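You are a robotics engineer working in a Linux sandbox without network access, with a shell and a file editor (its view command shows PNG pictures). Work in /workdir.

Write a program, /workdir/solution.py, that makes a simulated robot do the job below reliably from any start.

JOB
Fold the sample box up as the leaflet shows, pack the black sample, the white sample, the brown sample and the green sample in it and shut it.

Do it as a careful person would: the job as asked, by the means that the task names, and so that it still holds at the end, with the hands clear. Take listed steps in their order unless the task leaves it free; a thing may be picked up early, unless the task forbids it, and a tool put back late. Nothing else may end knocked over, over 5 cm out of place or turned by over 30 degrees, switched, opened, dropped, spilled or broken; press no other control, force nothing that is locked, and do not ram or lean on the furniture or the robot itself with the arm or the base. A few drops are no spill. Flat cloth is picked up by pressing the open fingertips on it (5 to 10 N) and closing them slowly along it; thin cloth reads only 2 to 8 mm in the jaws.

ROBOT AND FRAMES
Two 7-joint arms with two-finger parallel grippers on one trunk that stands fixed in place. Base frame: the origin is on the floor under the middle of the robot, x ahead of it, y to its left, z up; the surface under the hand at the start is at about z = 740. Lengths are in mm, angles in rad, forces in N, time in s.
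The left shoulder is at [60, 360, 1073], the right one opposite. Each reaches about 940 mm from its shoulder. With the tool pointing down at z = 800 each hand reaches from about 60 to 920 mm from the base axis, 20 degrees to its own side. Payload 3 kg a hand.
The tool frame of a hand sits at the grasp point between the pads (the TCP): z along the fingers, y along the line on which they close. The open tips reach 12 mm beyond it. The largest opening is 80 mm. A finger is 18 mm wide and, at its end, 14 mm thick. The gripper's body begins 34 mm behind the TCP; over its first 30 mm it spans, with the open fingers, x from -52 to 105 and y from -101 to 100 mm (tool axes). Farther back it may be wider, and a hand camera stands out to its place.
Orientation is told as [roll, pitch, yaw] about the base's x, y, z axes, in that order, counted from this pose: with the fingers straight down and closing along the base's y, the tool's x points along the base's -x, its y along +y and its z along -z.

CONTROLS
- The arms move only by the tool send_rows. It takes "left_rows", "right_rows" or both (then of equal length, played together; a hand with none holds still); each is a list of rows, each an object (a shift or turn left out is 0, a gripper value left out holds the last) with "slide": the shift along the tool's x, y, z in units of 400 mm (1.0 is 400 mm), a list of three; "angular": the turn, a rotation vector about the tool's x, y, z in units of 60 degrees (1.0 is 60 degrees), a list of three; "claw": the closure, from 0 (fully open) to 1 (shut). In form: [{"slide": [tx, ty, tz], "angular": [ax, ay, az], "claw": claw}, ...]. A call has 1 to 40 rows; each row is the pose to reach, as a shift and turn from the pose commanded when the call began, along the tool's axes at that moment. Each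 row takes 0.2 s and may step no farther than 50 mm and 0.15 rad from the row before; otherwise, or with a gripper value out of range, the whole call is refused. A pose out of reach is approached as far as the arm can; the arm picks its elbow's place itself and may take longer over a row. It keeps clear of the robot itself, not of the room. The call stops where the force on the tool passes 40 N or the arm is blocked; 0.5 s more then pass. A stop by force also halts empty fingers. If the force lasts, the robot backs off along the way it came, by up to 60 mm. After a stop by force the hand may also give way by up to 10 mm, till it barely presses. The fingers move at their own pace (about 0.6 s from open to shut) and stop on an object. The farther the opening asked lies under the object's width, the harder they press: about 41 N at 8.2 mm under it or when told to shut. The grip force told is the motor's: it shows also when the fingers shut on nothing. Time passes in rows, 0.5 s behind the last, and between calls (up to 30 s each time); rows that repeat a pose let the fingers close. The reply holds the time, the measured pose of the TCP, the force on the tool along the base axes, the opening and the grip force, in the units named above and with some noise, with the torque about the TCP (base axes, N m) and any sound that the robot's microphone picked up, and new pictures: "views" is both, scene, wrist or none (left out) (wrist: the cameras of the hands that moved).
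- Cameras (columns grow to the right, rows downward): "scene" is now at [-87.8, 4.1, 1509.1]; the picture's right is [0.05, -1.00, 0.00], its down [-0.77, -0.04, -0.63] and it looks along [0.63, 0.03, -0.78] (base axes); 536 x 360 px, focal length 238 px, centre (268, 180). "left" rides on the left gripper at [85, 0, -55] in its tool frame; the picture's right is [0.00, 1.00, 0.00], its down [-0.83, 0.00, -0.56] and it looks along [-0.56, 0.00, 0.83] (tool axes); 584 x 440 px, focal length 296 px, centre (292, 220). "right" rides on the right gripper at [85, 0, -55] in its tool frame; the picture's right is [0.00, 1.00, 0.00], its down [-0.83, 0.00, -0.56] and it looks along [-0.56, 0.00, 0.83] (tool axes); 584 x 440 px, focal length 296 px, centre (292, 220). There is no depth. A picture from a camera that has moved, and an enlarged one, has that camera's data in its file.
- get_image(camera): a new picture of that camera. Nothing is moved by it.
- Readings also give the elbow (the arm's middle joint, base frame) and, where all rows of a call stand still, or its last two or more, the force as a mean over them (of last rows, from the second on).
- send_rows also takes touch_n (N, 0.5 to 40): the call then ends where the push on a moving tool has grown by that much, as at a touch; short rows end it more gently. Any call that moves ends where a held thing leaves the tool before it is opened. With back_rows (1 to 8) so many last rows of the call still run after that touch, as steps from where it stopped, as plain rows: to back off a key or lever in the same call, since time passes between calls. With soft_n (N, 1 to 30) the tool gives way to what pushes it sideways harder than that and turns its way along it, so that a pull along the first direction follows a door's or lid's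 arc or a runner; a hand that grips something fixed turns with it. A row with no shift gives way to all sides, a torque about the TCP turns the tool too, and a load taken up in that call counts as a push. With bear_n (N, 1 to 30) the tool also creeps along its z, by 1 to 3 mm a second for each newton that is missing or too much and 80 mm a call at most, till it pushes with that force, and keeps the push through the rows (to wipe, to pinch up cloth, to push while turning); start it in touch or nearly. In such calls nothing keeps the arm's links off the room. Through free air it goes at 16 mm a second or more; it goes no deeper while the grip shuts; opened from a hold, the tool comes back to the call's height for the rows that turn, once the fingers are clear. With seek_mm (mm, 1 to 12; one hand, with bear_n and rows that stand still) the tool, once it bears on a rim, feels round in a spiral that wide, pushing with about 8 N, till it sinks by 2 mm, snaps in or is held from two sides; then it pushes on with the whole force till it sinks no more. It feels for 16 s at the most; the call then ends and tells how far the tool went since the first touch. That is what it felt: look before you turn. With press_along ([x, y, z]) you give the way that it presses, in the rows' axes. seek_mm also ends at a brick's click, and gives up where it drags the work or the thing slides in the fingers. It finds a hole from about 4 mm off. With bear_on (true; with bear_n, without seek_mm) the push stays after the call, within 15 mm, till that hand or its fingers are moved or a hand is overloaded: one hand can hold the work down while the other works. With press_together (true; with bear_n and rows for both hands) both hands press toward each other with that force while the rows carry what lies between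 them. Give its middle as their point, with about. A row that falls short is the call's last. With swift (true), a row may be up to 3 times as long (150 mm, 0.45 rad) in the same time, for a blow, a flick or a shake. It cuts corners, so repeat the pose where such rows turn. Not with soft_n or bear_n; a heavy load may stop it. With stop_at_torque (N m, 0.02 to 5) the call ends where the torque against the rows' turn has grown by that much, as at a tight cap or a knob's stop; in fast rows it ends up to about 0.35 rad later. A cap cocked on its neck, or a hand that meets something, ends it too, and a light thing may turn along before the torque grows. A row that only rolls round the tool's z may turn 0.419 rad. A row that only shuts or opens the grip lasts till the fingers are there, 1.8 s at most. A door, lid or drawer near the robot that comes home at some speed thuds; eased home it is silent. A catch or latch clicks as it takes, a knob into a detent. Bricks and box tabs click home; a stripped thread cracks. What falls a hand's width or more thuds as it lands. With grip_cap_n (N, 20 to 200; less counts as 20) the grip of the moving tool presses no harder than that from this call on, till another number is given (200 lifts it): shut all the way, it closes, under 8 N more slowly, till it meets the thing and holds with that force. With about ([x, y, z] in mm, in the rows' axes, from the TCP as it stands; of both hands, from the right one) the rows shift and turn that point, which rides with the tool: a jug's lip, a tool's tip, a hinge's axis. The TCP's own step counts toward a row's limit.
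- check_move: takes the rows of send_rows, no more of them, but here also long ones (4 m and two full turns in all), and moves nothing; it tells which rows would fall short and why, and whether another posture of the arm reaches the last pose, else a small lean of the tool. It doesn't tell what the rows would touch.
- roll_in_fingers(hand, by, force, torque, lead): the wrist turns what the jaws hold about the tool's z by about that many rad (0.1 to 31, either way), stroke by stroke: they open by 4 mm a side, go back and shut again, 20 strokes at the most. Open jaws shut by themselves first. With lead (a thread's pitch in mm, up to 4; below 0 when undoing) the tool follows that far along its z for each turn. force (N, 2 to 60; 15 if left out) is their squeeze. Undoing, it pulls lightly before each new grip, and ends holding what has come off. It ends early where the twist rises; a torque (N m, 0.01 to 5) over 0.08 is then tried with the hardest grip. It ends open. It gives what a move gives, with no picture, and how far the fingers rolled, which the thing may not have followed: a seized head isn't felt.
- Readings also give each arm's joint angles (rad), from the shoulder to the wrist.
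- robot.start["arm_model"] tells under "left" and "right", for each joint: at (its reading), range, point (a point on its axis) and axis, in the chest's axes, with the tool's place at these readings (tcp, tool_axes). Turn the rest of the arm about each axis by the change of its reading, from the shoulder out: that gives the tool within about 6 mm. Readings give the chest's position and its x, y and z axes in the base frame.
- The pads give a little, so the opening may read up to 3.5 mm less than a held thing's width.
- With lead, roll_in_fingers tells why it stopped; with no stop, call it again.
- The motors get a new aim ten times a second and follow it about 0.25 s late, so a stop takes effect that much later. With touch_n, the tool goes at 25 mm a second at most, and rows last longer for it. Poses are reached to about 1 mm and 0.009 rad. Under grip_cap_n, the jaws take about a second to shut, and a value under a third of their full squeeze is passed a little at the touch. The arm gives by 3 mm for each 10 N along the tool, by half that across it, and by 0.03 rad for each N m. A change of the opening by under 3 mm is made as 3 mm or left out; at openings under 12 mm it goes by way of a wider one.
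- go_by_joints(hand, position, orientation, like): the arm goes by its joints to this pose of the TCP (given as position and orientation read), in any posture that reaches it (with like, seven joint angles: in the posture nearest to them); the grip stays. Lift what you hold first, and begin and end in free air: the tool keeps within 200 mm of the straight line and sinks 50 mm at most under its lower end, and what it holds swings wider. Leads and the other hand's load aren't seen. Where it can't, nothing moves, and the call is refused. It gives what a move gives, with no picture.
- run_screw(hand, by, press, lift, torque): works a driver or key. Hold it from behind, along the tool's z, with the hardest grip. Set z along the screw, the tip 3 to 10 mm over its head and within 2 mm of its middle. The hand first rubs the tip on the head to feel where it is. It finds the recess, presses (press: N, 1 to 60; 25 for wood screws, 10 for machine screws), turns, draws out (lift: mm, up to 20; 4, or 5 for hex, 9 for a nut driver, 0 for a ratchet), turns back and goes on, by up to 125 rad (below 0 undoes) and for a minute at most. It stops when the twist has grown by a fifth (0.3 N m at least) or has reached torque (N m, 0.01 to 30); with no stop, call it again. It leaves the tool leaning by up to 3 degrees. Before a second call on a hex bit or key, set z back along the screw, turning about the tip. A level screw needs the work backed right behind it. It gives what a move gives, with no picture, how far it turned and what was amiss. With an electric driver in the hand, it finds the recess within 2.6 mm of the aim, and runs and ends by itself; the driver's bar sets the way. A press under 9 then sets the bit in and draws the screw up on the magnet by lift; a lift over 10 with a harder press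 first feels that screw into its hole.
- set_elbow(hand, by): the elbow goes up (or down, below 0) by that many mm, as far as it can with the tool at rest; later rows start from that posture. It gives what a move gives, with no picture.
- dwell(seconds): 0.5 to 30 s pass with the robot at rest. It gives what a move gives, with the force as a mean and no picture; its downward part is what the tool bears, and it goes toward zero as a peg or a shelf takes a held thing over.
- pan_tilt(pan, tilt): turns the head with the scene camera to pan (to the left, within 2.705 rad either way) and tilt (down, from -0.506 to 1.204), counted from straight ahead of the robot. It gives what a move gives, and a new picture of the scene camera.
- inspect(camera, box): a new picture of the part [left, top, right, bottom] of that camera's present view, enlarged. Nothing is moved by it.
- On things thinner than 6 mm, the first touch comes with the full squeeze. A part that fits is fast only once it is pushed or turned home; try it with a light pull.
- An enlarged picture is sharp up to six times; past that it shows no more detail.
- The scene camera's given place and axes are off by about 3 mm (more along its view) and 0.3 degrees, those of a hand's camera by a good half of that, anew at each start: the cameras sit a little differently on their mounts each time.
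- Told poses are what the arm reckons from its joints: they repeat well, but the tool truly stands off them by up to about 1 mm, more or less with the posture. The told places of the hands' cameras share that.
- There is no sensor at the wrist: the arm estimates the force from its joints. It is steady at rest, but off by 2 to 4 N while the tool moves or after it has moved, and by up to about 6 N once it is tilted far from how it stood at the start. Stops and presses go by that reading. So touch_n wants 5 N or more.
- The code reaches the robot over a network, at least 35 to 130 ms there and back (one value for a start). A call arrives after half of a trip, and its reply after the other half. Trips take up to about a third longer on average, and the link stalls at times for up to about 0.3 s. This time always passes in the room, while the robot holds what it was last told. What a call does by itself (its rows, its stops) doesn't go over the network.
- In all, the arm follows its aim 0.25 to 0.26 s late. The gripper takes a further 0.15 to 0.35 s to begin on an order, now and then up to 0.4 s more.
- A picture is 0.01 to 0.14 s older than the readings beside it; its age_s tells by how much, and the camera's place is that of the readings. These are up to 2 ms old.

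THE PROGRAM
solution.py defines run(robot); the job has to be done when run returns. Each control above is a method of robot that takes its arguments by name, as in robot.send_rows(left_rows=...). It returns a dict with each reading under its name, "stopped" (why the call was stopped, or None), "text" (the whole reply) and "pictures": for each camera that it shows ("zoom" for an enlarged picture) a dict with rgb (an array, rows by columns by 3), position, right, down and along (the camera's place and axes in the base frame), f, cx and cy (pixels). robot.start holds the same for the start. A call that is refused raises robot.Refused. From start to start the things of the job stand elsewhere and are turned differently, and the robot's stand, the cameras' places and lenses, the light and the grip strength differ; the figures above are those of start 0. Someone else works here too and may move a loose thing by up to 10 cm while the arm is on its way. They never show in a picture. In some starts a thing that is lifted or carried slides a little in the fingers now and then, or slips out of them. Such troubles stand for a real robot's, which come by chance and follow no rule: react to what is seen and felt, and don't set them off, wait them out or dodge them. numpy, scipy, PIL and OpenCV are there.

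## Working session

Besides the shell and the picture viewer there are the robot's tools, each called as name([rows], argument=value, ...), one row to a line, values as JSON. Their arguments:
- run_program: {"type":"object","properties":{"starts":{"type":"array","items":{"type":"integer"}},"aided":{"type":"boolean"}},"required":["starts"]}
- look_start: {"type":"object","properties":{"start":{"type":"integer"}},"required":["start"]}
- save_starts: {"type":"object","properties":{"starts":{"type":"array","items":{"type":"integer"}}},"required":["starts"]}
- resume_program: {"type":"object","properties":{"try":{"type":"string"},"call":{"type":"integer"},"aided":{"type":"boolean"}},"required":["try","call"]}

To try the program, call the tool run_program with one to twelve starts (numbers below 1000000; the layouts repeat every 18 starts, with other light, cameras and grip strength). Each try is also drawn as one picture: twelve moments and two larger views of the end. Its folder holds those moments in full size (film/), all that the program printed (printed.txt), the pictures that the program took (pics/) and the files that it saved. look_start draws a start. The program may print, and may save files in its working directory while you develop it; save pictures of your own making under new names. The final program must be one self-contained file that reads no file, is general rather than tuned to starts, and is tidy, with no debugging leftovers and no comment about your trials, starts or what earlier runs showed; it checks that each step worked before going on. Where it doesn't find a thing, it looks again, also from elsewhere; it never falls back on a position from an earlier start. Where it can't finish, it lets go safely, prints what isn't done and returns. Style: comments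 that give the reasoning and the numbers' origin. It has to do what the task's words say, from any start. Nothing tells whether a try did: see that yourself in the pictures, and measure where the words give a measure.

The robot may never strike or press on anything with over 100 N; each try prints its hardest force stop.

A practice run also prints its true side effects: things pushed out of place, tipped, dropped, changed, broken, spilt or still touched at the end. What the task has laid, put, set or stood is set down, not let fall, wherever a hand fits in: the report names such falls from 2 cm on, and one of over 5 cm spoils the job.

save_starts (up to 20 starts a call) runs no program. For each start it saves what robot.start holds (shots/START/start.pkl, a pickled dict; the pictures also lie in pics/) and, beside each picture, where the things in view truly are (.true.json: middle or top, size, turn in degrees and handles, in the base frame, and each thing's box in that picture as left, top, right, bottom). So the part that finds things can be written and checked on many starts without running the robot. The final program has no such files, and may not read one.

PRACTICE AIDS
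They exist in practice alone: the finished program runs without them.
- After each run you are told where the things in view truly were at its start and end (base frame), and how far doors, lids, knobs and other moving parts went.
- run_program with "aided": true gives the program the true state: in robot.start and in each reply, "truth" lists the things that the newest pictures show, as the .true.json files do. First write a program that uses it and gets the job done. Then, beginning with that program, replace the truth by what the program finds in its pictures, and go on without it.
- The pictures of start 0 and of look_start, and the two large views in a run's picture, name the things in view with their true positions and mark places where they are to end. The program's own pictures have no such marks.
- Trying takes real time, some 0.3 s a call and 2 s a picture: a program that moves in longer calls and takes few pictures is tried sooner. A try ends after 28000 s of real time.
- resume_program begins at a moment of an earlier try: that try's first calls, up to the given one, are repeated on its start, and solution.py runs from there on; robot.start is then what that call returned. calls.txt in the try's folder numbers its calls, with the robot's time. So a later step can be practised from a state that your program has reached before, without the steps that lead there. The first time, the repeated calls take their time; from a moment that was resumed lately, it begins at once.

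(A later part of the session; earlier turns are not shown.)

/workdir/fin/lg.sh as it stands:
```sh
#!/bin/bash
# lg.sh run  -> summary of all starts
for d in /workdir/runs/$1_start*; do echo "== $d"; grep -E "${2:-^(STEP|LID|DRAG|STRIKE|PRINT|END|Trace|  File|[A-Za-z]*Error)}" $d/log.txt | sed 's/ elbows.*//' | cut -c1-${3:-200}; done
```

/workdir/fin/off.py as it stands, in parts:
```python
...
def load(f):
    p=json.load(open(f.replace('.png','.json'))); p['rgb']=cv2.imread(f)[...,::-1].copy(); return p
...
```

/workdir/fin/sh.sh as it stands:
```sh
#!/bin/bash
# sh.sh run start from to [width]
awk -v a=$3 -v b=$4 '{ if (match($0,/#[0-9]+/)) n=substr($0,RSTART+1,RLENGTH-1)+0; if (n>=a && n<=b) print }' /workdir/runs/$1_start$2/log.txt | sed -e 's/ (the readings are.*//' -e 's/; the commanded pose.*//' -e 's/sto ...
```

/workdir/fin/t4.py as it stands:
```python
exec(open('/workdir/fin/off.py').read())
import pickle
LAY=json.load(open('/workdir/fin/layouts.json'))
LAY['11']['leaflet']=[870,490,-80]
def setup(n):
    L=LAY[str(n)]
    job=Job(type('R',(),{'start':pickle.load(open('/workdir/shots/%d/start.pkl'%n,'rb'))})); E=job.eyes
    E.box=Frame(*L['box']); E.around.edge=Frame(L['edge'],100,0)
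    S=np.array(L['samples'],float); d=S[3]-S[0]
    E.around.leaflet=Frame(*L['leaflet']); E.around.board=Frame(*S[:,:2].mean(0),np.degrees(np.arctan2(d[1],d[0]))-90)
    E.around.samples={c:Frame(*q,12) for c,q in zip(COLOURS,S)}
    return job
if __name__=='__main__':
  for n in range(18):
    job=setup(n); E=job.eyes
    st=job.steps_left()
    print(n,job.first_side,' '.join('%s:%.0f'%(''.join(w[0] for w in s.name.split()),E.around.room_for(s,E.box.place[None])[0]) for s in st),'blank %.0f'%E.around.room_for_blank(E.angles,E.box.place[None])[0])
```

```bash
cd /workdir/fin; for s in 45 53 36 37 48 51 52 46 49 42; do echo "== $s"; n=$(grep -E "^STEP.* lid " ../runs/080_start$s/log.txt | head -1 | sed 's/STEP #\([0-9]*\).*/\1/'); grep -E "^ LOOK" ../runs/080_start$s/log.txt | tail -1 | cut -c1-60; awk -v a=$n '$1>=a+8 && $1<=a+17' ../runs/080_start$s/joints.txt | sed -n '3,8p'; done; python3 -c "
import pickle
d=pickle.load(open('/workdir/shots/0/start.pkl','rb'))
for j in d['arm_model']['left']['joints'] if 'joints' in d['arm_model']['left'] else d['arm_model']['left']: print(j)
"
```

```text
== 45
 LOOK #424 p116 share (0.81) (434.3,57.1,-72.9) err (-0.7,-0
430 (-0.579,0.438,0.778,2.887,-0.625,-0.206,-0.726) (-0.653,0.836,1.035,2.450,-0.747,0.410,-1.114)
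431 (-0.183,0.295,0.237,2.639,-1.958,-0.393,0.557) (-0.827,0.813,1.180,2.466,-0.675,0.525,-1.199)
432 (-0.253,0.188,0.367,2.424,-2.433,-0.569,1.154) (-1.103,0.824,1.403,2.368,-0.555,0.803,-1.375)
433 (0.387,0.272,0.038,2.210,-2.855,-0.572,1.967) (-1.101,0.822,1.401,2.368,-0.555,0.801,-1.374)
434 (0.407,0.265,0.030,2.213,-2.875,-0.567,1.993) (-1.103,0.824,1.403,2.370,-0.555,0.801,-1.374)
435 (0.438,0.265,0.002,2.215,-2.876,-0.572,2.000) (-1.103,0.824,1.403,2.370,-0.555,0.801,-1.374)
== 53
 LOOK #527 p148 share (0.81) (433.7,3.5,-66.8) err (-0.3,-0.
514 (-0.127,0.405,0.618,2.843,-0.389,-0.319,-0.569) (-0.885,0.970,1.136,2.443,-0.887,0.618,-1.225)
515 (-0.627,0.309,0.960,2.906,-0.705,-0.204,-0.389) (-1.011,0.953,1.253,2.436,-0.798,0.726,-1.311)
516 (-0.632,0.307,0.960,2.904,-0.726,-0.202,-0.372) (-1.012,0.949,1.255,2.435,-0.794,0.728,-1.314)
517 (-0.639,0.307,0.967,2.904,-0.735,-0.199,-0.361) (-1.012,0.951,1.255,2.435,-0.794,0.728,-1.314)
518 (-0.639,0.307,0.967,2.902,-0.735,-0.199,-0.363) (-1.075,0.930,1.351,2.447,-0.742,0.782,-1.321)
519 (-2.382,0.808,1.785,2.648,-0.986,1.004,-0.874) (-2.398,0.766,1.799,2.653,-0.958,0.979,-0.892)
== 36
 LOOK #486 p130 share (0.89) (446.1,46.7,-90.7) err (1.1,0.7
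492 (-0.944,0.700,1.030,2.697,-0.852,0.218,-0.949) (-0.602,0.735,0.948,2.557,-0.962,0.175,-0.609)
493 (-1.243,0.719,1.269,2.731,-0.771,0.379,-1.063) (-0.878,0.731,1.166,2.620,-0.874,0.298,-0.738)
494 (-1.412,0.789,1.550,2.639,-0.641,0.623,-1.096) (-1.367,0.833,1.531,2.632,-0.730,0.621,-0.976)
495 (-0.770,0.361,1.304,2.503,-0.611,0.632,-0.552) (-1.368,0.833,1.534,2.634,-0.730,0.623,-0.976)
496 (-0.579,0.398,1.093,2.555,-0.756,0.522,-0.419) (-1.368,0.833,1.534,2.634,-0.730,0.621,-0.976)
497 (-0.379,0.497,0.855,2.525,-0.955,0.456,-0.265) (-1.368,0.833,1.534,2.634,-0.730,0.621,-0.976)
== 37
 LOOK #433 p118 share (0.74) (466.5,-24.1,-102.6) err (-1.5,
439 (-0.749,0.841,1.051,2.454,-0.766,0.426,-1.100) (-0.602,0.548,0.829,2.719,-0.766,-0.052,-0.660)
440 (-0.927,0.826,1.196,2.471,-0.695,0.534,-1.190) (-1.031,0.562,1.168,2.782,-0.770,0.110,-0.735)
441 (-1.007,0.817,1.386,2.365,-0.571,0.723,-1.223) (-1.721,0.785,1.655,2.813,-0.724,0.536,-0.942)
442 (-0.428,0.517,1.093,2.264,-0.691,0.750,-0.642) (-1.724,0.785,1.656,2.813,-0.724,0.539,-0.942)
443 (-0.354,0.559,0.993,2.327,-0.810,0.654,-0.534) (-1.723,0.785,1.655,2.813,-0.723,0.538,-0.942)
444 (-0.241,0.635,0.848,2.314,-0.935,0.583,-0.443) (-1.723,0.785,1.655,2.812,-0.723,0.538,-0.941)
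== 48
 LOOK #454 p125 share (0.84) (394.5,-66.8,-64.5) err (0.5,-0
460 (0.274,0.408,0.553,2.805,-0.068,-0.384,-0.520) (-1.094,0.819,1.152,2.627,-0.785,0.564,-1.440)
461 (-0.058,0.244,0.768,2.911,-0.321,-0.311,-0.351) (-1.253,0.817,1.304,2.604,-0.698,0.698,-1.527)
462 (-1.166,0.452,1.642,2.826,-1.040,0.127,0.106) (-1.408,0.862,1.482,2.410,-0.585,0.995,-1.662)
463 (-0.358,0.454,1.208,2.396,-0.693,0.700,0.260) (-1.407,0.860,1.482,2.412,-0.586,0.993,-1.662)
464 (-0.164,0.522,1.026,2.400,-0.826,0.621,0.398) (-1.407,0.860,1.482,2.412,-0.586,0.993,-1.662)
465 (-0.031,0.623,0.874,2.365,-0.983,0.571,0.517) (-1.407,0.860,1.482,2.412,-0.586,0.993,-1.662)
== 51
 LOOK #424 p127 share (0.72) (451.3,21.6,-80.3) err (-1.7,0.
430 (-0.637,0.552,0.857,2.735,-0.787,-0.030,-0.691) (-0.754,0.803,1.037,2.519,-0.782,0.353,-1.033)
431 (-1.066,0.574,1.196,2.794,-0.778,0.141,-0.777) (-0.956,0.789,1.203,2.543,-0.709,0.473,-1.126)
432 (-1.396,0.703,1.580,2.724,-0.679,0.450,-0.827) (-1.286,0.824,1.463,2.466,-0.585,0.766,-1.311)
433 (-0.620,0.354,1.218,2.464,-0.576,0.635,-0.342) (-1.283,0.824,1.461,2.466,-0.585,0.764,-1.311)
434 (-0.433,0.412,1.023,2.505,-0.728,0.534,-0.195) (-1.285,0.824,1.461,2.466,-0.585,0.766,-1.311)
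435 (-0.257,0.513,0.817,2.475,-0.911,0.468,-0.054) (-1.285,0.824,1.461,2.466,-0.585,0.766,-1.311)
== 52
 LOOK #449 p120 share (0.79) (391.3,24.1,-94.8) err (0.3,-0.
455 (-0.857,0.620,1.011,2.791,-0.831,0.122,-0.946) (-0.415,0.492,0.817,2.801,-0.623,-0.131,-0.747)
456 (-1.230,0.665,1.304,2.827,-0.773,0.312,-1.054) (-0.915,0.499,1.197,2.861,-0.705,0.042,-0.763)
457 (-1.442,0.780,1.621,2.738,-0.653,0.592,-1.073) (-1.684,0.789,1.719,2.890,-0.730,0.522,-0.935)
458 (-0.827,0.281,1.461,2.601,-0.536,0.574,-0.560) (-1.684,0.787,1.717,2.889,-0.730,0.524,-0.934)
459 (-0.531,0.305,1.147,2.651,-0.684,0.450,-0.422) (-1.684,0.789,1.717,2.889,-0.730,0.524,-0.934)
460 (-0.264,0.424,0.834,2.609,-0.946,0.386,-0.220) (-1.684,0.787,1.717,2.890,-0.730,0.524,-0.934)
== 46
 LOOK #434 p116 share (0.82) (452.0,161.8,-92.6) err (0.0,-0
440 (-1.419,0.813,1.152,2.714,-0.901,0.473,-1.248) (-0.143,0.719,0.801,2.360,-0.731,0.119,-0.527)
441 (-1.623,0.829,1.337,2.712,-0.796,0.623,-1.356) (-0.380,0.667,0.988,2.440,-0.684,0.201,-0.611)
442 (-1.698,0.871,1.573,2.611,-0.649,0.822,-1.358) (-0.939,0.670,1.407,2.527,-0.583,0.440,-0.820)
443 (-1.326,0.380,1.576,2.644,-0.700,0.618,-0.764) (-0.942,0.670,1.407,2.529,-0.583,0.438,-0.820)
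444 (-1.080,0.337,1.292,2.707,-0.794,0.463,-0.681) (-0.939,0.670,1.407,2.529,-0.583,0.438,-0.820)
445 (-0.759,0.431,0.918,2.665,-1.059,0.391,-0.482) (-0.939,0.670,1.407,2.529,-0.583,0.438,-0.820)
== 49
 LOOK #443 p121 share (0.89) (410.4,28.9,-81.6) err (0.4,-0.
449 (-0.618,0.487,0.838,2.848,-0.730,-0.119,-0.750) (-0.672,0.682,0.988,2.644,-0.757,0.188,-0.963)
450 (-1.159,0.517,1.262,2.909,-0.738,0.080,-0.834) (-0.958,0.686,1.218,2.679,-0.696,0.332,-1.061)
451 (-1.536,0.709,1.676,2.838,-0.686,0.433,-0.843) (-1.403,0.785,1.555,2.627,-0.599,0.677,-1.248)
452 (-0.775,0.234,1.405,2.592,-0.449,0.557,-0.407) (-1.403,0.785,1.555,2.627,-0.599,0.675,-1.246)
453 (-0.454,0.302,1.073,2.628,-0.648,0.447,-0.225) (-1.403,0.785,1.555,2.627,-0.599,0.677,-1.246)
454 (-0.211,0.424,0.789,2.587,-0.902,0.382,-0.024) (-1.403,0.785,1.555,2.627,-0.599,0.677,-1.246)
== 42
 LOOK #441 p116 share (0.82) (508.3,92.6,-88.4) err (1.3,0.6
447 (-1.086,0.820,1.072,2.569,-0.855,0.380,-1.045) (-0.469,0.827,0.939,2.334,-0.740,0.300,-0.826)
448 (-1.290,0.815,1.241,2.588,-0.768,0.510,-1.147) (-0.658,0.789,1.086,2.382,-0.679,0.389,-0.908)
449 (-1.395,0.834,1.466,2.491,-0.632,0.712,-1.182) (-1.038,0.794,1.367,2.382,-0.583,0.641,-1.086)
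450 (-0.822,0.475,1.227,2.395,-0.716,0.709,-0.593) (-1.040,0.792,1.367,2.382,-0.583,0.641,-1.086)
451 (-0.702,0.503,1.075,2.454,-0.836,0.599,-0.487) (-1.040,0.794,1.367,2.382,-0.583,0.641,-1.086)
452 (-0.546,0.585,0.887,2.433,-0.993,0.529,-0.370) (-1.040,0.792,1.367,2.382,-0.583,0.641,-1.086)
at
range
point
axis
slides
tcp
tool_axes
```

```bash
cd /workdir/fin; ./lg.sh 080 "^(PRINT|STRIKE)" 160; n=$(grep -E "^STEP.* lid " ../runs/080_start53/log.txt | head -1 | sed 's/STEP #\([0-9]*\).*/\1/'); ./sh.sh 080 53 $n 2000 230
```

```text
== /workdir/runs/080_start36
PRINT #201 Trouble with the front wall: a hand cannot reach its place
STRIKE #201 front wall ['left', 'right'] (505,110,-100)
== /workdir/runs/080_start37
STRIKE #91 right ears ['right', 'left'] (474,21,-78)
== /workdir/runs/080_start42
== /workdir/runs/080_start45
PRINT #433 Trouble with the lid: a hand cannot reach its place
STRIKE #433 lid ['left', 'right'] (434,57,-73)
PRINT #437 Trouble with the lid: a hand cannot reach its place
STRIKE #437 lid ['left', 'right'] (434,57,-73)
PRINT #440 Trouble with the lid: a hand cannot reach its place
STRIKE #440 lid ['left', 'right'] (434,57,-73)
PRINT #443 Trouble with the lid: a hand cannot reach its place
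STRIKE #443 lid ['left', 'right'] (434,57,-73)
PRINT #446 Trouble with the lid: a hand cannot reach its place
PRINT stopped the lid failed five times
== /workdir/runs/080_start46
STRIKE #221 flap ['left', 'right'] (451,251,-112)
== /workdir/runs/080_start48
PRINT #68 Trouble with the right side: a hand cannot reach its place
STRIKE #68 right side ['right', 'left'] (402,-12,-84)
STRIKE #152 left ears ['left', 'right'] (424,18,-103)
== /workdir/runs/080_start49
PRINT #148 Trouble with the left ears: the left hand met something on its way
== /workdir/runs/080_start51
== /workdir/runs/080_start52
PRINT #110 Trouble with the right ears: a hand cannot reach its place
STRIKE #110 right ears ['right', 'left'] (426,19,-92)
STRIKE #121 right ears ['right', 'left'] (413,-32,-82)
== /workdir/runs/080_start53
PRINT #202 Trouble with the front wall: the right hand met something on its way
PRINT #230 Trouble with the front wall: stopped in row 4 (right hand): the force on the tool passed its limit at 53 N (the readings are from after the stop); th
STRIKE #241 front wall ['right', 'left'] (545,46,-74)
STRIKE #242 front wall ['right', 'left'] (465,-4,-68)
PRINT #516 Trouble with the lid: stopped in row 2 (left hand): the arm was blocked (arm near the robot's body); the commanded pose is now the measured one
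STEP #504 t=828 lid [left, right] room 16
  #505 834 21  L(-139.7,230.1,91.2) F(-1,0,-1) w0.0 R(138.8,230.9,89.5) F(1,2,-2) w0.0  
 LOOK #508 p143 share (0.75) (435.6,3.2,-66.9) err (-0.4,-1.8,0.1) fw 90/89, wt 80/81, iw 99/98, flap 102/103, ls 90/90, lfe 90/90, lbe 87/84, lw 58/58, rs 87/89, rfe 90/90, rbe 92/88, rw 59/58
  #509 836 1  L(-139.3,230.1,62.7) F(-0,1,0) w0.0 R(139.1,230.3,61.5) F(1,0,-1) w0.0  
  #510 838 7 {touch_n: 12} L(-139.3,230.3,32.1) F(-0,-0,1) w0.0 R(139.0,230.6,30.4) F(-1,1,-2) w0.0  
  #511 840 8  L(-108.9,229.8,32.8) F(-6,-1,3) w0.0 R(109.8,231.3,31.8) F(6,-0,0) w0.0  
  #512 848 40  L(-110.9,19.9,158.6) F(-5,1,1) w0.0 R(110.4,21.3,158.7) F(4,2,1) w0.0  
  #513 851 10  L(-111.1,-24.4,122.3) F(-5,1,0) w0.0 R(110.0,-22.7,122.3) F(2,3,-2) w0.0  
  #514 854 12 {touch_n: 10} L(-111.7,-46.7,63.8) F(-4,0,0) w0.0 R(110.1,-44.9,63.9) F(3,1,1) w0.0  
  #515 857 11  L(-140.2,-37.1,99.5) F(-0,1,-2) w0.0 R(140.3,-36.2,99.3) F(0,1,-2) w0.0  
  #516 858 3  L(-140.6,-37.2,100.3) F(-1,0,-1) w0.0 R(140.6,-35.9,100.4) F(0,0,-2) w0.0 STOP row 2 (left hand): the arm was blocked (arm near the robots body)
PRINT #516 Trouble with the lid: row 2 (left hand): the arm was blocked (arm near the robots body)
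  #517 860 2  L(-140.3,-37.1,101.0) F(-1,-0,-1) w0.0 STOP row 2 (left hand): the arm was blocked (arm near the robots body)
  #518 861 2  R(141.6,-35.8,130.3) F(1,0,-3) w0.0  
  #519 866 20  L(-526.2,185.6,189.8) F(0,0,-1) w0.0 R(504.3,-253.3,189.9) F(-1,1,-2) w0.0  
  #520 867 go_by  {hand: left} L(-528.2,185.2,190.0) F(1,1,1) w0.0 R(503.6,-253.2,189.6) F(-1,1,-2) w0.0  
 LOOK #521 p144 share (0.83) (433.7,3.2,-66.6) err (-0.3,-0.8,0.4) fw 90/89, wt 80/81, iw 99/98, bw 91/0, lid 69/-0, flap 102/103, ls 90/90, lfe 90/90, lbe 87/84, lw 58/58, rs 87/89, rfe 90/90, rbe 92/88, rw 59/58
 AROUND p145 leaflet (723,498,-86) (723,500,-87) board (631,-153,82) edge (293,100,0) samples  ()
STEP #523 t=867 lid [left, right] room 16
  #524 873 20  L(-141.6,-45.6,88.8) F(-2,0,-0) w0.0 R(141.4,-48.0,89.8) F(1,2,-3) w0.0  
 LOOK #527 p148 share (0.81) (433.7,3.5,-66.8) err (-0.3,-0.5,0.2) fw 90/89, wt 80/81, iw 99/98, bw 91/0, lid 69/69, flap 102/103, ls 90/90, lfe 90/90, lbe 87/90, lw 58/88, rs 87/89, rfe 90/90, rbe 92/88, rw 59/86
  #528 874 1  L(-141.7,-45.5,72.8) F(-1,0,-1) w0.0 R(141.7,-47.9,73.7) F(0,2,-2) w0.0  
  #529 875 1 {touch_n: 12} L(-141.7,-45.3,72.9) F(-1,-0,-1) w0.0 R(141.8,-48.0,73.7) F(1,2,-2) w0.0  
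  #530 877 8  L(-111.5,-45.0,72.4) F(-7,1,-1) w0.0 R(112.3,-47.7,73.3) F(5,-1,-1) w0.0  
  #531 882 25  L(-111.1,-39.9,80.2) F(-5,2,1) w0.0 R(112.3,-42.5,81.8) F(5,-1,-2) w0.0  
  #532 884 6 {touch_n: 10} L(-111.4,-43.6,61.6) F(-6,0,1) w0.0 R(111.9,-45.8,63.0) F(5,-1,-1) w0.0  
  #533 887 11  L(-141.0,-34.1,97.5) F(-1,0,-1) w0.0 R(141.6,-37.1,98.9) F(-1,-1,-2) w0.0  
  #534 888 3  L(-139.5,2.2,168.7) F(-1,1,-2) w0.0 R(220.8,-0.2,169.5) F(-1,0,-3) w0.0  
  #535 890 4  L(-54.9,-4.5,142.1) F(0,1,0) w0.0  
  #536 893 11  L(-54.6,-30.4,97.2) F(1,1,1) w0.0  
  #537 896 11 {touch_n: 10} L(-55.1,-36.9,52.9) F(1,-0,2) w0.0 STOP row 11 (left hand): changed by as much as was asked
  #538 906 dwell  {seconds: 10} L(-55.1,-36.9,52.9) F(1,0,2) w0.0 R(220.4,-0.2,169.7) F(1,0,-2) w0.0  
  #540 908 4  L(-55.2,-36.8,129.1) F(0,-0,0) w0.0  
  #541 913 dwell  {seconds: 5} L(-55.1,-37.0,129.4) F(0,1,0) w0.0 R(220.4,-0.2,169.7) F(0,1,-2) w0.0  
LID {90: 0.59, 89: 0.1, 83: 0.05, 91: 0.04} seen 0.49
  #543 922 17  L(-526.6,187.0,188.7) F(0,0,0) w0.0 R(504.0,-252.4,190.4) F(0,-0,-2) w0.0  
  #544 923 go_by  {hand: left} L(-527.9,188.5,189.7) F(1,0,-0) w0.0 R(504.0,-252.3,190.3) F(0,-0,-2) w0.0  
  #545 924 go_by  {hand: right} L(-527.9,188.6,189.7) F(1,1,0) w0.0 R(507.6,-253.0,189.9) F(1,-0,-1) w0.0  
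END #545 t=924 real=1294 [black sample, brown sample, flap, front wall, green sample, left ears, left side, left wing, lid, right ears, right side, right wing, white sample]
```

```bash
cd /workdir/fin; ./sh.sh 080 36 196 203 250;  awk '$1>=199 && $1<=201' ../runs/080_start36/joints.txt; echo; ./sh.sh 080 48 62 70 250; awk '$1>=66 && $1<=68' ../runs/080_start48/joints.txt; echo; ./sh.sh 080 52 104 112 250; awk '$1>=108 && $1<=110' ../runs/080_start52/joints.txt; echo;  ./sh.sh 080 49 140 152 250; python3 -c "
import pickle
d=pickle.load(open('/workdir/shots/0/start.pkl','rb'))
print(d['arm_model']['left']['range'])
"; cat t6.py
```

```text
  #196 378 38 {touch_n: 32} L(-23.6,-96.8,59.9) F(3,-3,2) w40.0 pin27  
 LOOK #198 p58 share (0.56) (504.9,110.1,-100.4) err (1.9,0.1,0.6) fw 74/73, wt nan/62, iw nan/9, ls 84/84, lfe 86/87, lbe 90/88, rs 81/82, rfe 87/87, rbe 88/86
  #199 381 9 {touch_n: 32} L(-23.3,-77.8,47.7) F(1,-1,11) w33.2 pin27  
  #200 383 3 {touch_n: 32} L(-23.5,-76.3,41.4) F(2,0,8) w31.3 pin27  
  #201 385 7 {touch_n: 32} L(-24.3,-69.8,36.8) F(3,-3,5) w38.4 pin27  left hand out of reach, (row 5: the arm would meet the other arm; short by 3.0 mm and 0.14 rad)
PRINT #201 Trouble with the front wall: a hand cannot reach its place
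STRIKE #201 front wall [left, right] (505,110,-100)
  #202 387 4  R(60.7,38.3,23.3) F(1,-1,-1) w0.0  
  #203 388 5  L(-24.9,-69.6,128.5) F(-0,-2,-2) w38.4  
199 (-1.140,-0.946,2.119,2.520,2.527,0.356,-2.927) (-0.031,0.979,0.780,1.817,-0.986,0.775,-1.059)
200 (-1.222,-0.883,2.159,2.505,2.363,0.342,-2.850) (-0.031,0.979,0.780,1.817,-0.986,0.775,-1.061)
201 (-0.942,-1.571,1.878,2.548,1.950,1.211,-2.150) (-0.031,0.979,0.780,1.817,-0.986,0.775,-1.061)

 LOOK #62 p25 share (0.95) (401.9,-12.4,-84.3) err (-0.1,-1.4,-0.3) ls 84/85, lfe 0/-9, lbe -10/-9
  #63 108 2  L(-78.5,20.2,60.2) F(0,0,-1) w0.0  
  #64 111 9 {touch_n: 12} L(-78.5,20.5,18.3) F(0,-1,0) w0.0  
  #65 112 5  L(-78.4,20.6,15.6) F(-0,-3,8) w0.0  
  #66 114 7 {bear_n: 28, bear_on: True} L(-78.3,20.7,15.4) F(-5,-7,28) w0.0  
  #67 115 2  R(136.6,-45.2,62.9) F(-1,2,-0) w0.0 pin28  
  #68 117 9 {touch_n: 12} R(137.6,-45.1,43.5) F(-2,2,1) w0.0 pin28  right hand out of reach, (row 5: the arm would meet the other arm; short by 5.0 mm and 0.0 rad)
PRINT #68 Trouble with the right side: a hand cannot reach its place
STRIKE #68 right side [right, left] (402,-12,-84)
  #69 119 4  L(-79.3,20.3,26.7) F(-0,-0,-0) w0.0  
  #70 120 6  L(-78.1,20.2,130.6) F(1,-0,-1) w0.0  
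66 (-1.801,-0.550,2.630,2.417,0.852,0.342,-1.398) (-1.644,-0.087,2.292,2.803,0.244,0.288,0.307)
67 (-1.801,-0.550,2.630,2.417,0.852,0.342,-1.398) (-1.845,-0.211,2.562,2.766,0.548,0.229,0.086)
68 (-1.801,-0.552,2.630,2.417,0.852,0.342,-1.398) (-2.152,-0.258,2.857,2.756,0.503,0.155,0.110)

  #104 189 13 {touch_n: 12} R(80.2,67.0,38.0) F(-2,0,1) w0.0 pin27  
  #105 198 dwell  {seconds: 8} L(-79.2,11.1,15.3) F(-3,-3,26) w0.0 R(80.3,67.2,37.8) F(-1,1,1) w0.0  
  #106 199 6  R(75.7,114.9,37.1) F(-1,-2,0) w0.0 pin25  
  #107 200 2  R(76.8,114.0,69.7) F(-0,-2,-0) w0.0 pin28  
  #108 203 10  R(128.8,-129.9,61.7) F(-1,0,-1) w0.0 pin30  
  #109 204 5 {touch_n: 12} R(128.8,-130.2,37.2) F(-1,-0,1) w0.0 pin29  
  #110 207 13 {touch_n: 12} R(93.0,-129.4,37.2) F(1,-2,0) w0.0 pin29  right hand out of reach, (row 5: the arm would meet the other arm; short by 7.0 mm and 0.0 rad)
PRINT #110 Trouble with the right ears: a hand cannot reach its place
STRIKE #110 right ears [right, left] (426,19,-92)
  #111 208 4  L(-79.6,9.7,26.7) F(1,1,-0) w0.0  
  #112 210 6  L(-79.7,9.6,129.9) F(4,3,-1) w0.0  
108 (-1.780,-0.595,2.532,2.396,0.972,0.398,-1.696) (-0.304,0.264,0.916,2.810,-0.885,0.267,-0.068)
109 (-1.780,-0.595,2.532,2.396,0.972,0.398,-1.696) (-0.131,0.358,0.705,2.752,-1.115,0.253,0.110)
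110 (-1.780,-0.595,2.532,2.396,0.972,0.398,-1.696) (-0.087,0.421,0.749,2.674,-1.080,0.319,0.141)

  #140 264 2  L(-129.3,130.7,59.9) F(-0,0,-0) w0.0 pin28  
  #141 266 5 {touch_n: 12} L(-129.6,130.4,36.4) F(-1,0,-2) w0.0 pin28  
  #142 271 13 {touch_n: 12} L(-81.7,67.0,36.5) F(-1,1,-0) w0.0 pin28  
  #143 280 dwell  {seconds: 8} L(-81.7,67.2,36.5) F(-1,1,-1) w0.0 R(79.0,12.2,15.2) F(5,-4,28) w0.0  
  #144 282 6  L(-76.8,114.2,36.1) F(-1,-0,-1) w0.0 pin28  
  #145 283 2  L(-76.9,114.5,68.4) F(-1,0,-2) w0.0 pin28  
  #146 286 10  L(-128.7,-129.9,60.7) F(-2,1,-2) w0.0 pin27  
  #147 288 5 {touch_n: 12} L(-128.7,-129.8,35.9) F(-1,0,-0) w0.0 pin27  
  #148 293 13 {touch_n: 12} L(-67.0,-89.0,36.4) F(-1,-1,0) w0.0 pin27 STOP row 11 (left hand): changed by as much as was asked
PRINT #148 Trouble with the left ears: the left hand met something on its way
  #149 294 4  R(80.0,11.5,24.7) F(-0,1,-1) w0.0  
  #150 296 5  L(-68.3,-88.7,129.4) F(-2,1,-2) w0.0  
  #151 298 6  R(80.1,10.9,130.5) F(-2,-2,0) w0.0  
  #152 302 17  L(-510.4,-77.7,188.7) F(-1,1,-2) w0.0 R(610.1,-126.5,189.8) F(0,1,0) w0.0  
[[-2.86234, 2.86234], [-1.72788, 1.72788], [-2.86234, 2.86234], [0.10472, 3.03687], [-2.86234, 2.86234], [-0.57596, 3.12414], [-3.64774, 2.07694]]
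exec(open('/workdir/fin/t4.py').read().split("if __name__")[0])
LAY['11']['leaflet']=[850,582,-91]
for n in map(int,sys.argv[1:]):
    job=setup(n); E=job.eyes; notes=[]; job.park=lambda:None; E.look=lambda **k:None; t=time.time()
    def drag(hand,grip,way):
        notes.append('%s: %s@%.0f,%.0f ->%s n%d r%.0f'%(job.steps_left()[0][0].name,NAME[hand][0],*grip.point[:2],np.round(way[-1]).astype(int),len(way),E.around.room_for_blank(E.angles,way).min())); E.box=Frame(*way[-1])
    job.drag=drag; job.arms_manage=lambda *a:True
    while job.steps_left():
        E.around.samples={c:v for c,v in E.around.samples.items() if c in job.unpacked()}
        try: st=job.make_room()
        except Trouble as e: notes.append('STOP'); break
        r=job.room_at(st,E.box)
        if r<ENOUGH: notes.append('[%s %.0f]'%(st.name,r))
        job.finished.add(st.name)
        if st.name in('flap','front wall') or 'side' in st.name: notes.append(st.name[0]+'='+NAME[list(st.hands)[0]][0]+'%.0f'%list(st.hands.values())[0][0].point[1])
        for k,a in {'left side':{'left side':85},'right side':{'right side':85},'left ears':{'left front ear':90,'left back ear':90},'right ears':{'right front ear':90,'right back ear':90},'front wall':{'front wall':90,'wall top':80,'inner wall':99},'flap':{'flap':102},'left wing':{'left wing':57},'right wing':{'right wing':57}}.items():
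            if k==st.name: E.angles.update(a)
    print(n,LAY[str(n)]['box'],'; '.join(notes),'%.0fs'%(time.time()-t),flush=True)
```

```bash
cd /workdir/fin; ./sh.sh 080 53 182 262 200
```

```text
  #182 341 9 {touch_n: 12} L(-58.1,40.6,18.2) F(0,-0,1) w0.0  
  #183 343 5  L(-58.0,41.1,15.1) F(-1,-1,5) w0.0  
  #184 345 7 {bear_n: 28, bear_on: True} L(-57.9,41.2,14.9) F(-7,-4,28) w0.0  
  #185 346 3  R(23.9,-186.2,63.7) F(0,0,0) w40.0 pin27  
  #186 348 9 {touch_n: 12} R(23.0,-186.1,20.9) F(1,1,-1) w40.0 pin28  
  #187 350 6  R(22.8,-186.2,15.3) F(1,0,2) w40.0 pin27  
  #188 352 6  R(23.5,-214.4,14.9) F(1,-0,0) w40.0 pin28  
  #189 353 1  R(23.6,-211.5,13.5) F(0,-0,-0) w40.0 pin27  
  #190 353 1  R(23.7,-208.3,13.9) F(0,-0,-1) w40.0 pin27  
  #191 354 3  R(23.6,-204.5,12.9) F(1,-4,-1) w39.4 pin27  
  #192 355 2  R(23.5,-203.8,12.7) F(2,-7,0) w38.9 pin27  
  #193 356 2  R(23.4,-203.7,12.7) F(2,-8,0) w38.9 pin27  
  #194 357 2  R(23.5,-203.4,12.7) F(2,-9,1) w38.6 pin26  
  #195 360 12 {touch_n: 32} R(23.9,-185.7,64.3) F(4,-7,1) w38.9 pin26  
  #196 363 9  R(23.4,-210.2,21.5) F(1,0,-1) w40.0 pin29  
 LOOK #198 p56 share (0.89) (462.0,22.9,-74.6) err (-2.0,-1.1,0.4) fw 7/7, wt nan/1, iw nan/1, ls 84/86, lfe 83/82, lbe 87/85, rs 85/87, rfe 89/88, rbe 92/89
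  #199 371 37 {touch_n: 32} R(23.9,-96.7,61.6) F(1,-3,2) w40.0 pin29  
 LOOK #201 p58 share (0.67) (463.4,26.5,-75.6) err (-0.6,2.5,-0.6) fw 74/65, wt nan/67, iw nan/9, ls 84/84, lfe 83/85, lbe 87/85, rs 85/86, rfe 89/88, rbe 92/89
  #202 374 10 {touch_n: 32} R(24.3,-79.5,63.1) F(1,-3,6) w32.1 pin30 STOP row 10 (right hand): changed by as much as was asked
PRINT #202 Trouble with the front wall: the right hand met something on its way
  #203 375 4  L(-56.9,36.3,26.1) F(-0,0,-1) w0.0  
  #204 377 6  L(-56.8,36.8,130.0) F(1,-0,-1) w0.0  
  #205 378 4  R(25.6,-78.0,128.9) F(0,0,-0) w32.1  
  #206 383 21  L(-532.6,72.8,190.2) F(0,1,-0) w0.0 R(553.0,-207.0,188.1) F(1,0,-2) w0.0  
  #207 386 go_by  {hand: right} L(-532.2,73.3,190.8) F(0,1,0) w0.0 R(554.4,-207.2,189.8) F(1,2,-2) w0.0  
 LOOK #210 p61 share (0.26,0.84) (524.6,42.6,-74.7) err (-1.4,-0.4,0.3) fw 50/65, wt nan/67, iw nan/9, ls 84/84, lfe 83/85, lbe 87/85, rs 85/86, rfe 89/88, rbe 92/89
 AROUND p63 leaflet (723,498,-86) (723,500,-87) board (639,-153,80) edge (293,100,0) samples bl(754,-169,82) wh(677,-157,76) br(601,-144,77) gr(524,-131,-95) (1,1,1,1)
STEP #213 t=386 front wall [right, left] room 39
  #214 392 20  L(-57.7,41.6,89.8) F(-1,1,1) w0.0 R(24.3,-212.8,90.3) F(1,-0,-1) w40.0  
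 LOOK #217 p66 share (0.70) (524.1,43.2,-74.4) err (-1.9,0.2,0.6) fw 50/47, wt nan/35, iw nan/2, ls 84/83, lfe 83/82, lbe 87/85, rs 85/85, rfe 89/88, rbe 92/89
  #218 393 2  L(-58.2,42.3,61.5) F(0,0,0) w0.0  
  #219 395 9 {touch_n: 12} L(-58.0,42.0,19.6) F(1,1,0) w0.0  
  #220 397 6  L(-58.2,42.3,15.1) F(-1,-0,6) w0.0  
  #221 399 7 {bear_n: 28, bear_on: True} L(-58.0,42.4,14.9) F(-7,-5,29) w0.0  
  #222 400 2  R(23.9,-213.7,63.6) F(1,0,-1) w40.0 pin29  
  #223 402 9 {touch_n: 12} R(23.4,-213.5,22.9) F(2,-2,4) w40.0 pin28  
  #224 411 40 {touch_n: 32} R(23.4,-91.9,51.5) F(1,-3,5) w40.2 pin28  
  #225 412 2 {touch_n: 32} R(23.5,-84.3,52.3) F(1,-7,4) w39.7 pin28  
 LOOK #227 p68 share (0.90) (526.6,42.9,-75.0) err (-0.4,0.9,0.0) fw 74/92, wt nan/59, iw nan/6, ls 84/82, lfe 83/101, lbe 87/85, rs 85/85, rfe 89/111, rbe 92/89
  #228 413 3 {touch_n: 32} R(22.9,-80.0,51.6) F(2,-9,13) w31.6 pin27  
  #229 414 3 {touch_n: 32} R(22.9,-79.3,49.5) F(4,-14,22) w31.6 pin27  
  #230 415 7 {touch_n: 32} R(22.0,-74.8,52.9) F(2,-1,4) w35.9 pin0 STOP row 4 (right hand): passed its limit at 53 N
PRINT #230 Trouble with the front wall: row 4 (right hand): passed its limit at 53 N
  #231 417 4  L(-58.3,41.4,35.8) F(0,-0,-1) w0.0  
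  #232 418 5  L(-58.1,41.7,130.6) F(1,0,-1) w0.0  
  #233 420 4  R(22.4,-74.6,128.7) F(1,-1,-1) w31.6  
  #234 425 19  L(-530.2,13.5,190.4) F(0,1,-1) w0.0 R(550.3,-277.3,190.4) F(1,1,-1) w0.0  
  #235 426 go_by  {hand: right} L(-530.2,13.5,190.5) F(1,0,-0) w0.0 R(551.5,-278.0,190.1) F(1,1,-1) w0.0  
 LOOK #238 p71 share (0.42,0.79) (545.0,45.6,-74.3) err (-1.0,-1.4,0.7) fw 50/92, wt nan/59, iw nan/6, ls 84/82, lfe 83/101, lbe 87/85, rs 85/85, rfe 89/111, rbe 92/89
 AROUND p73 leaflet (723,496,-86) (723,500,-87) board (639,-153,80) edge (293,100,0) samples bl(754,-169,82) wh(677,-158,78) br(600,-144,78) gr(524,-130,-95) (1,1,2,0)
STRIKE #241 front wall [right, left] (545,46,-74)
STRIKE #242 front wall [right, left] (465,-4,-68)
DRAG #243 left (-104,10,32) (545,46,-74) -> (465,56,-80)
  #244 435 15  L(-104.7,11.2,90.4) F(1,-0,-1) w30.0  
 LOOK #246 p75 share (0.77) (545.5,45.7,-74.4) err (-0.5,-1.3,0.6) fw 50/51, wt nan/39, iw nan/12, ls 84/85, lfe 83/84, lbe 87/85, rs 85/85, rfe 89/88, rbe 92/88
  #247 437 2  L(-103.8,10.1,62.0) F(0,1,1) w30.0  
  #248 439 6 {touch_n: 12} L(-103.8,10.3,32.0) F(-0,-0,-1) w30.0  
  #249 442 3 {grip_cap_n: 20} L(-103.7,10.3,31.9) F(-0,-0,-1) w3.0  
  #250 444 11  L(-133.4,-54.2,32.2) F(0,2,-0) w3.0  
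  #251 446 3 {grip_cap_n: 200} L(-103.9,10.1,32.2) F(0,2,-0) w30.0  
  #252 447 3  L(-103.5,10.0,90.3) F(-0,1,-1) w30.0  
  #253 450 11  L(-508.7,20.6,190.7) F(0,2,0) w0.0  
  #254 451 go_by  {hand: left} L(-511.0,20.4,190.5) F(1,0,-1) w0.0 R(598.5,-167.1,189.9) F(-0,1,-2) w0.0  
 LOOK #255 p76 share (0.80) (464.4,56.2,-80.3) err (-0.6,-1.8,0.7) fw 50/51, wt nan/39, iw nan/12, ls 84/86, lfe 83/84, lbe 87/85, rs 84/85, rfe 89/88, rbe 92/88
STEP #256 t=451 front wall [right, left] room 28
  #257 456 21  L(-57.6,43.5,90.1) F(-0,-0,0) w0.0 R(24.4,-213.3,90.2) F(0,-1,-0) w40.0  
```

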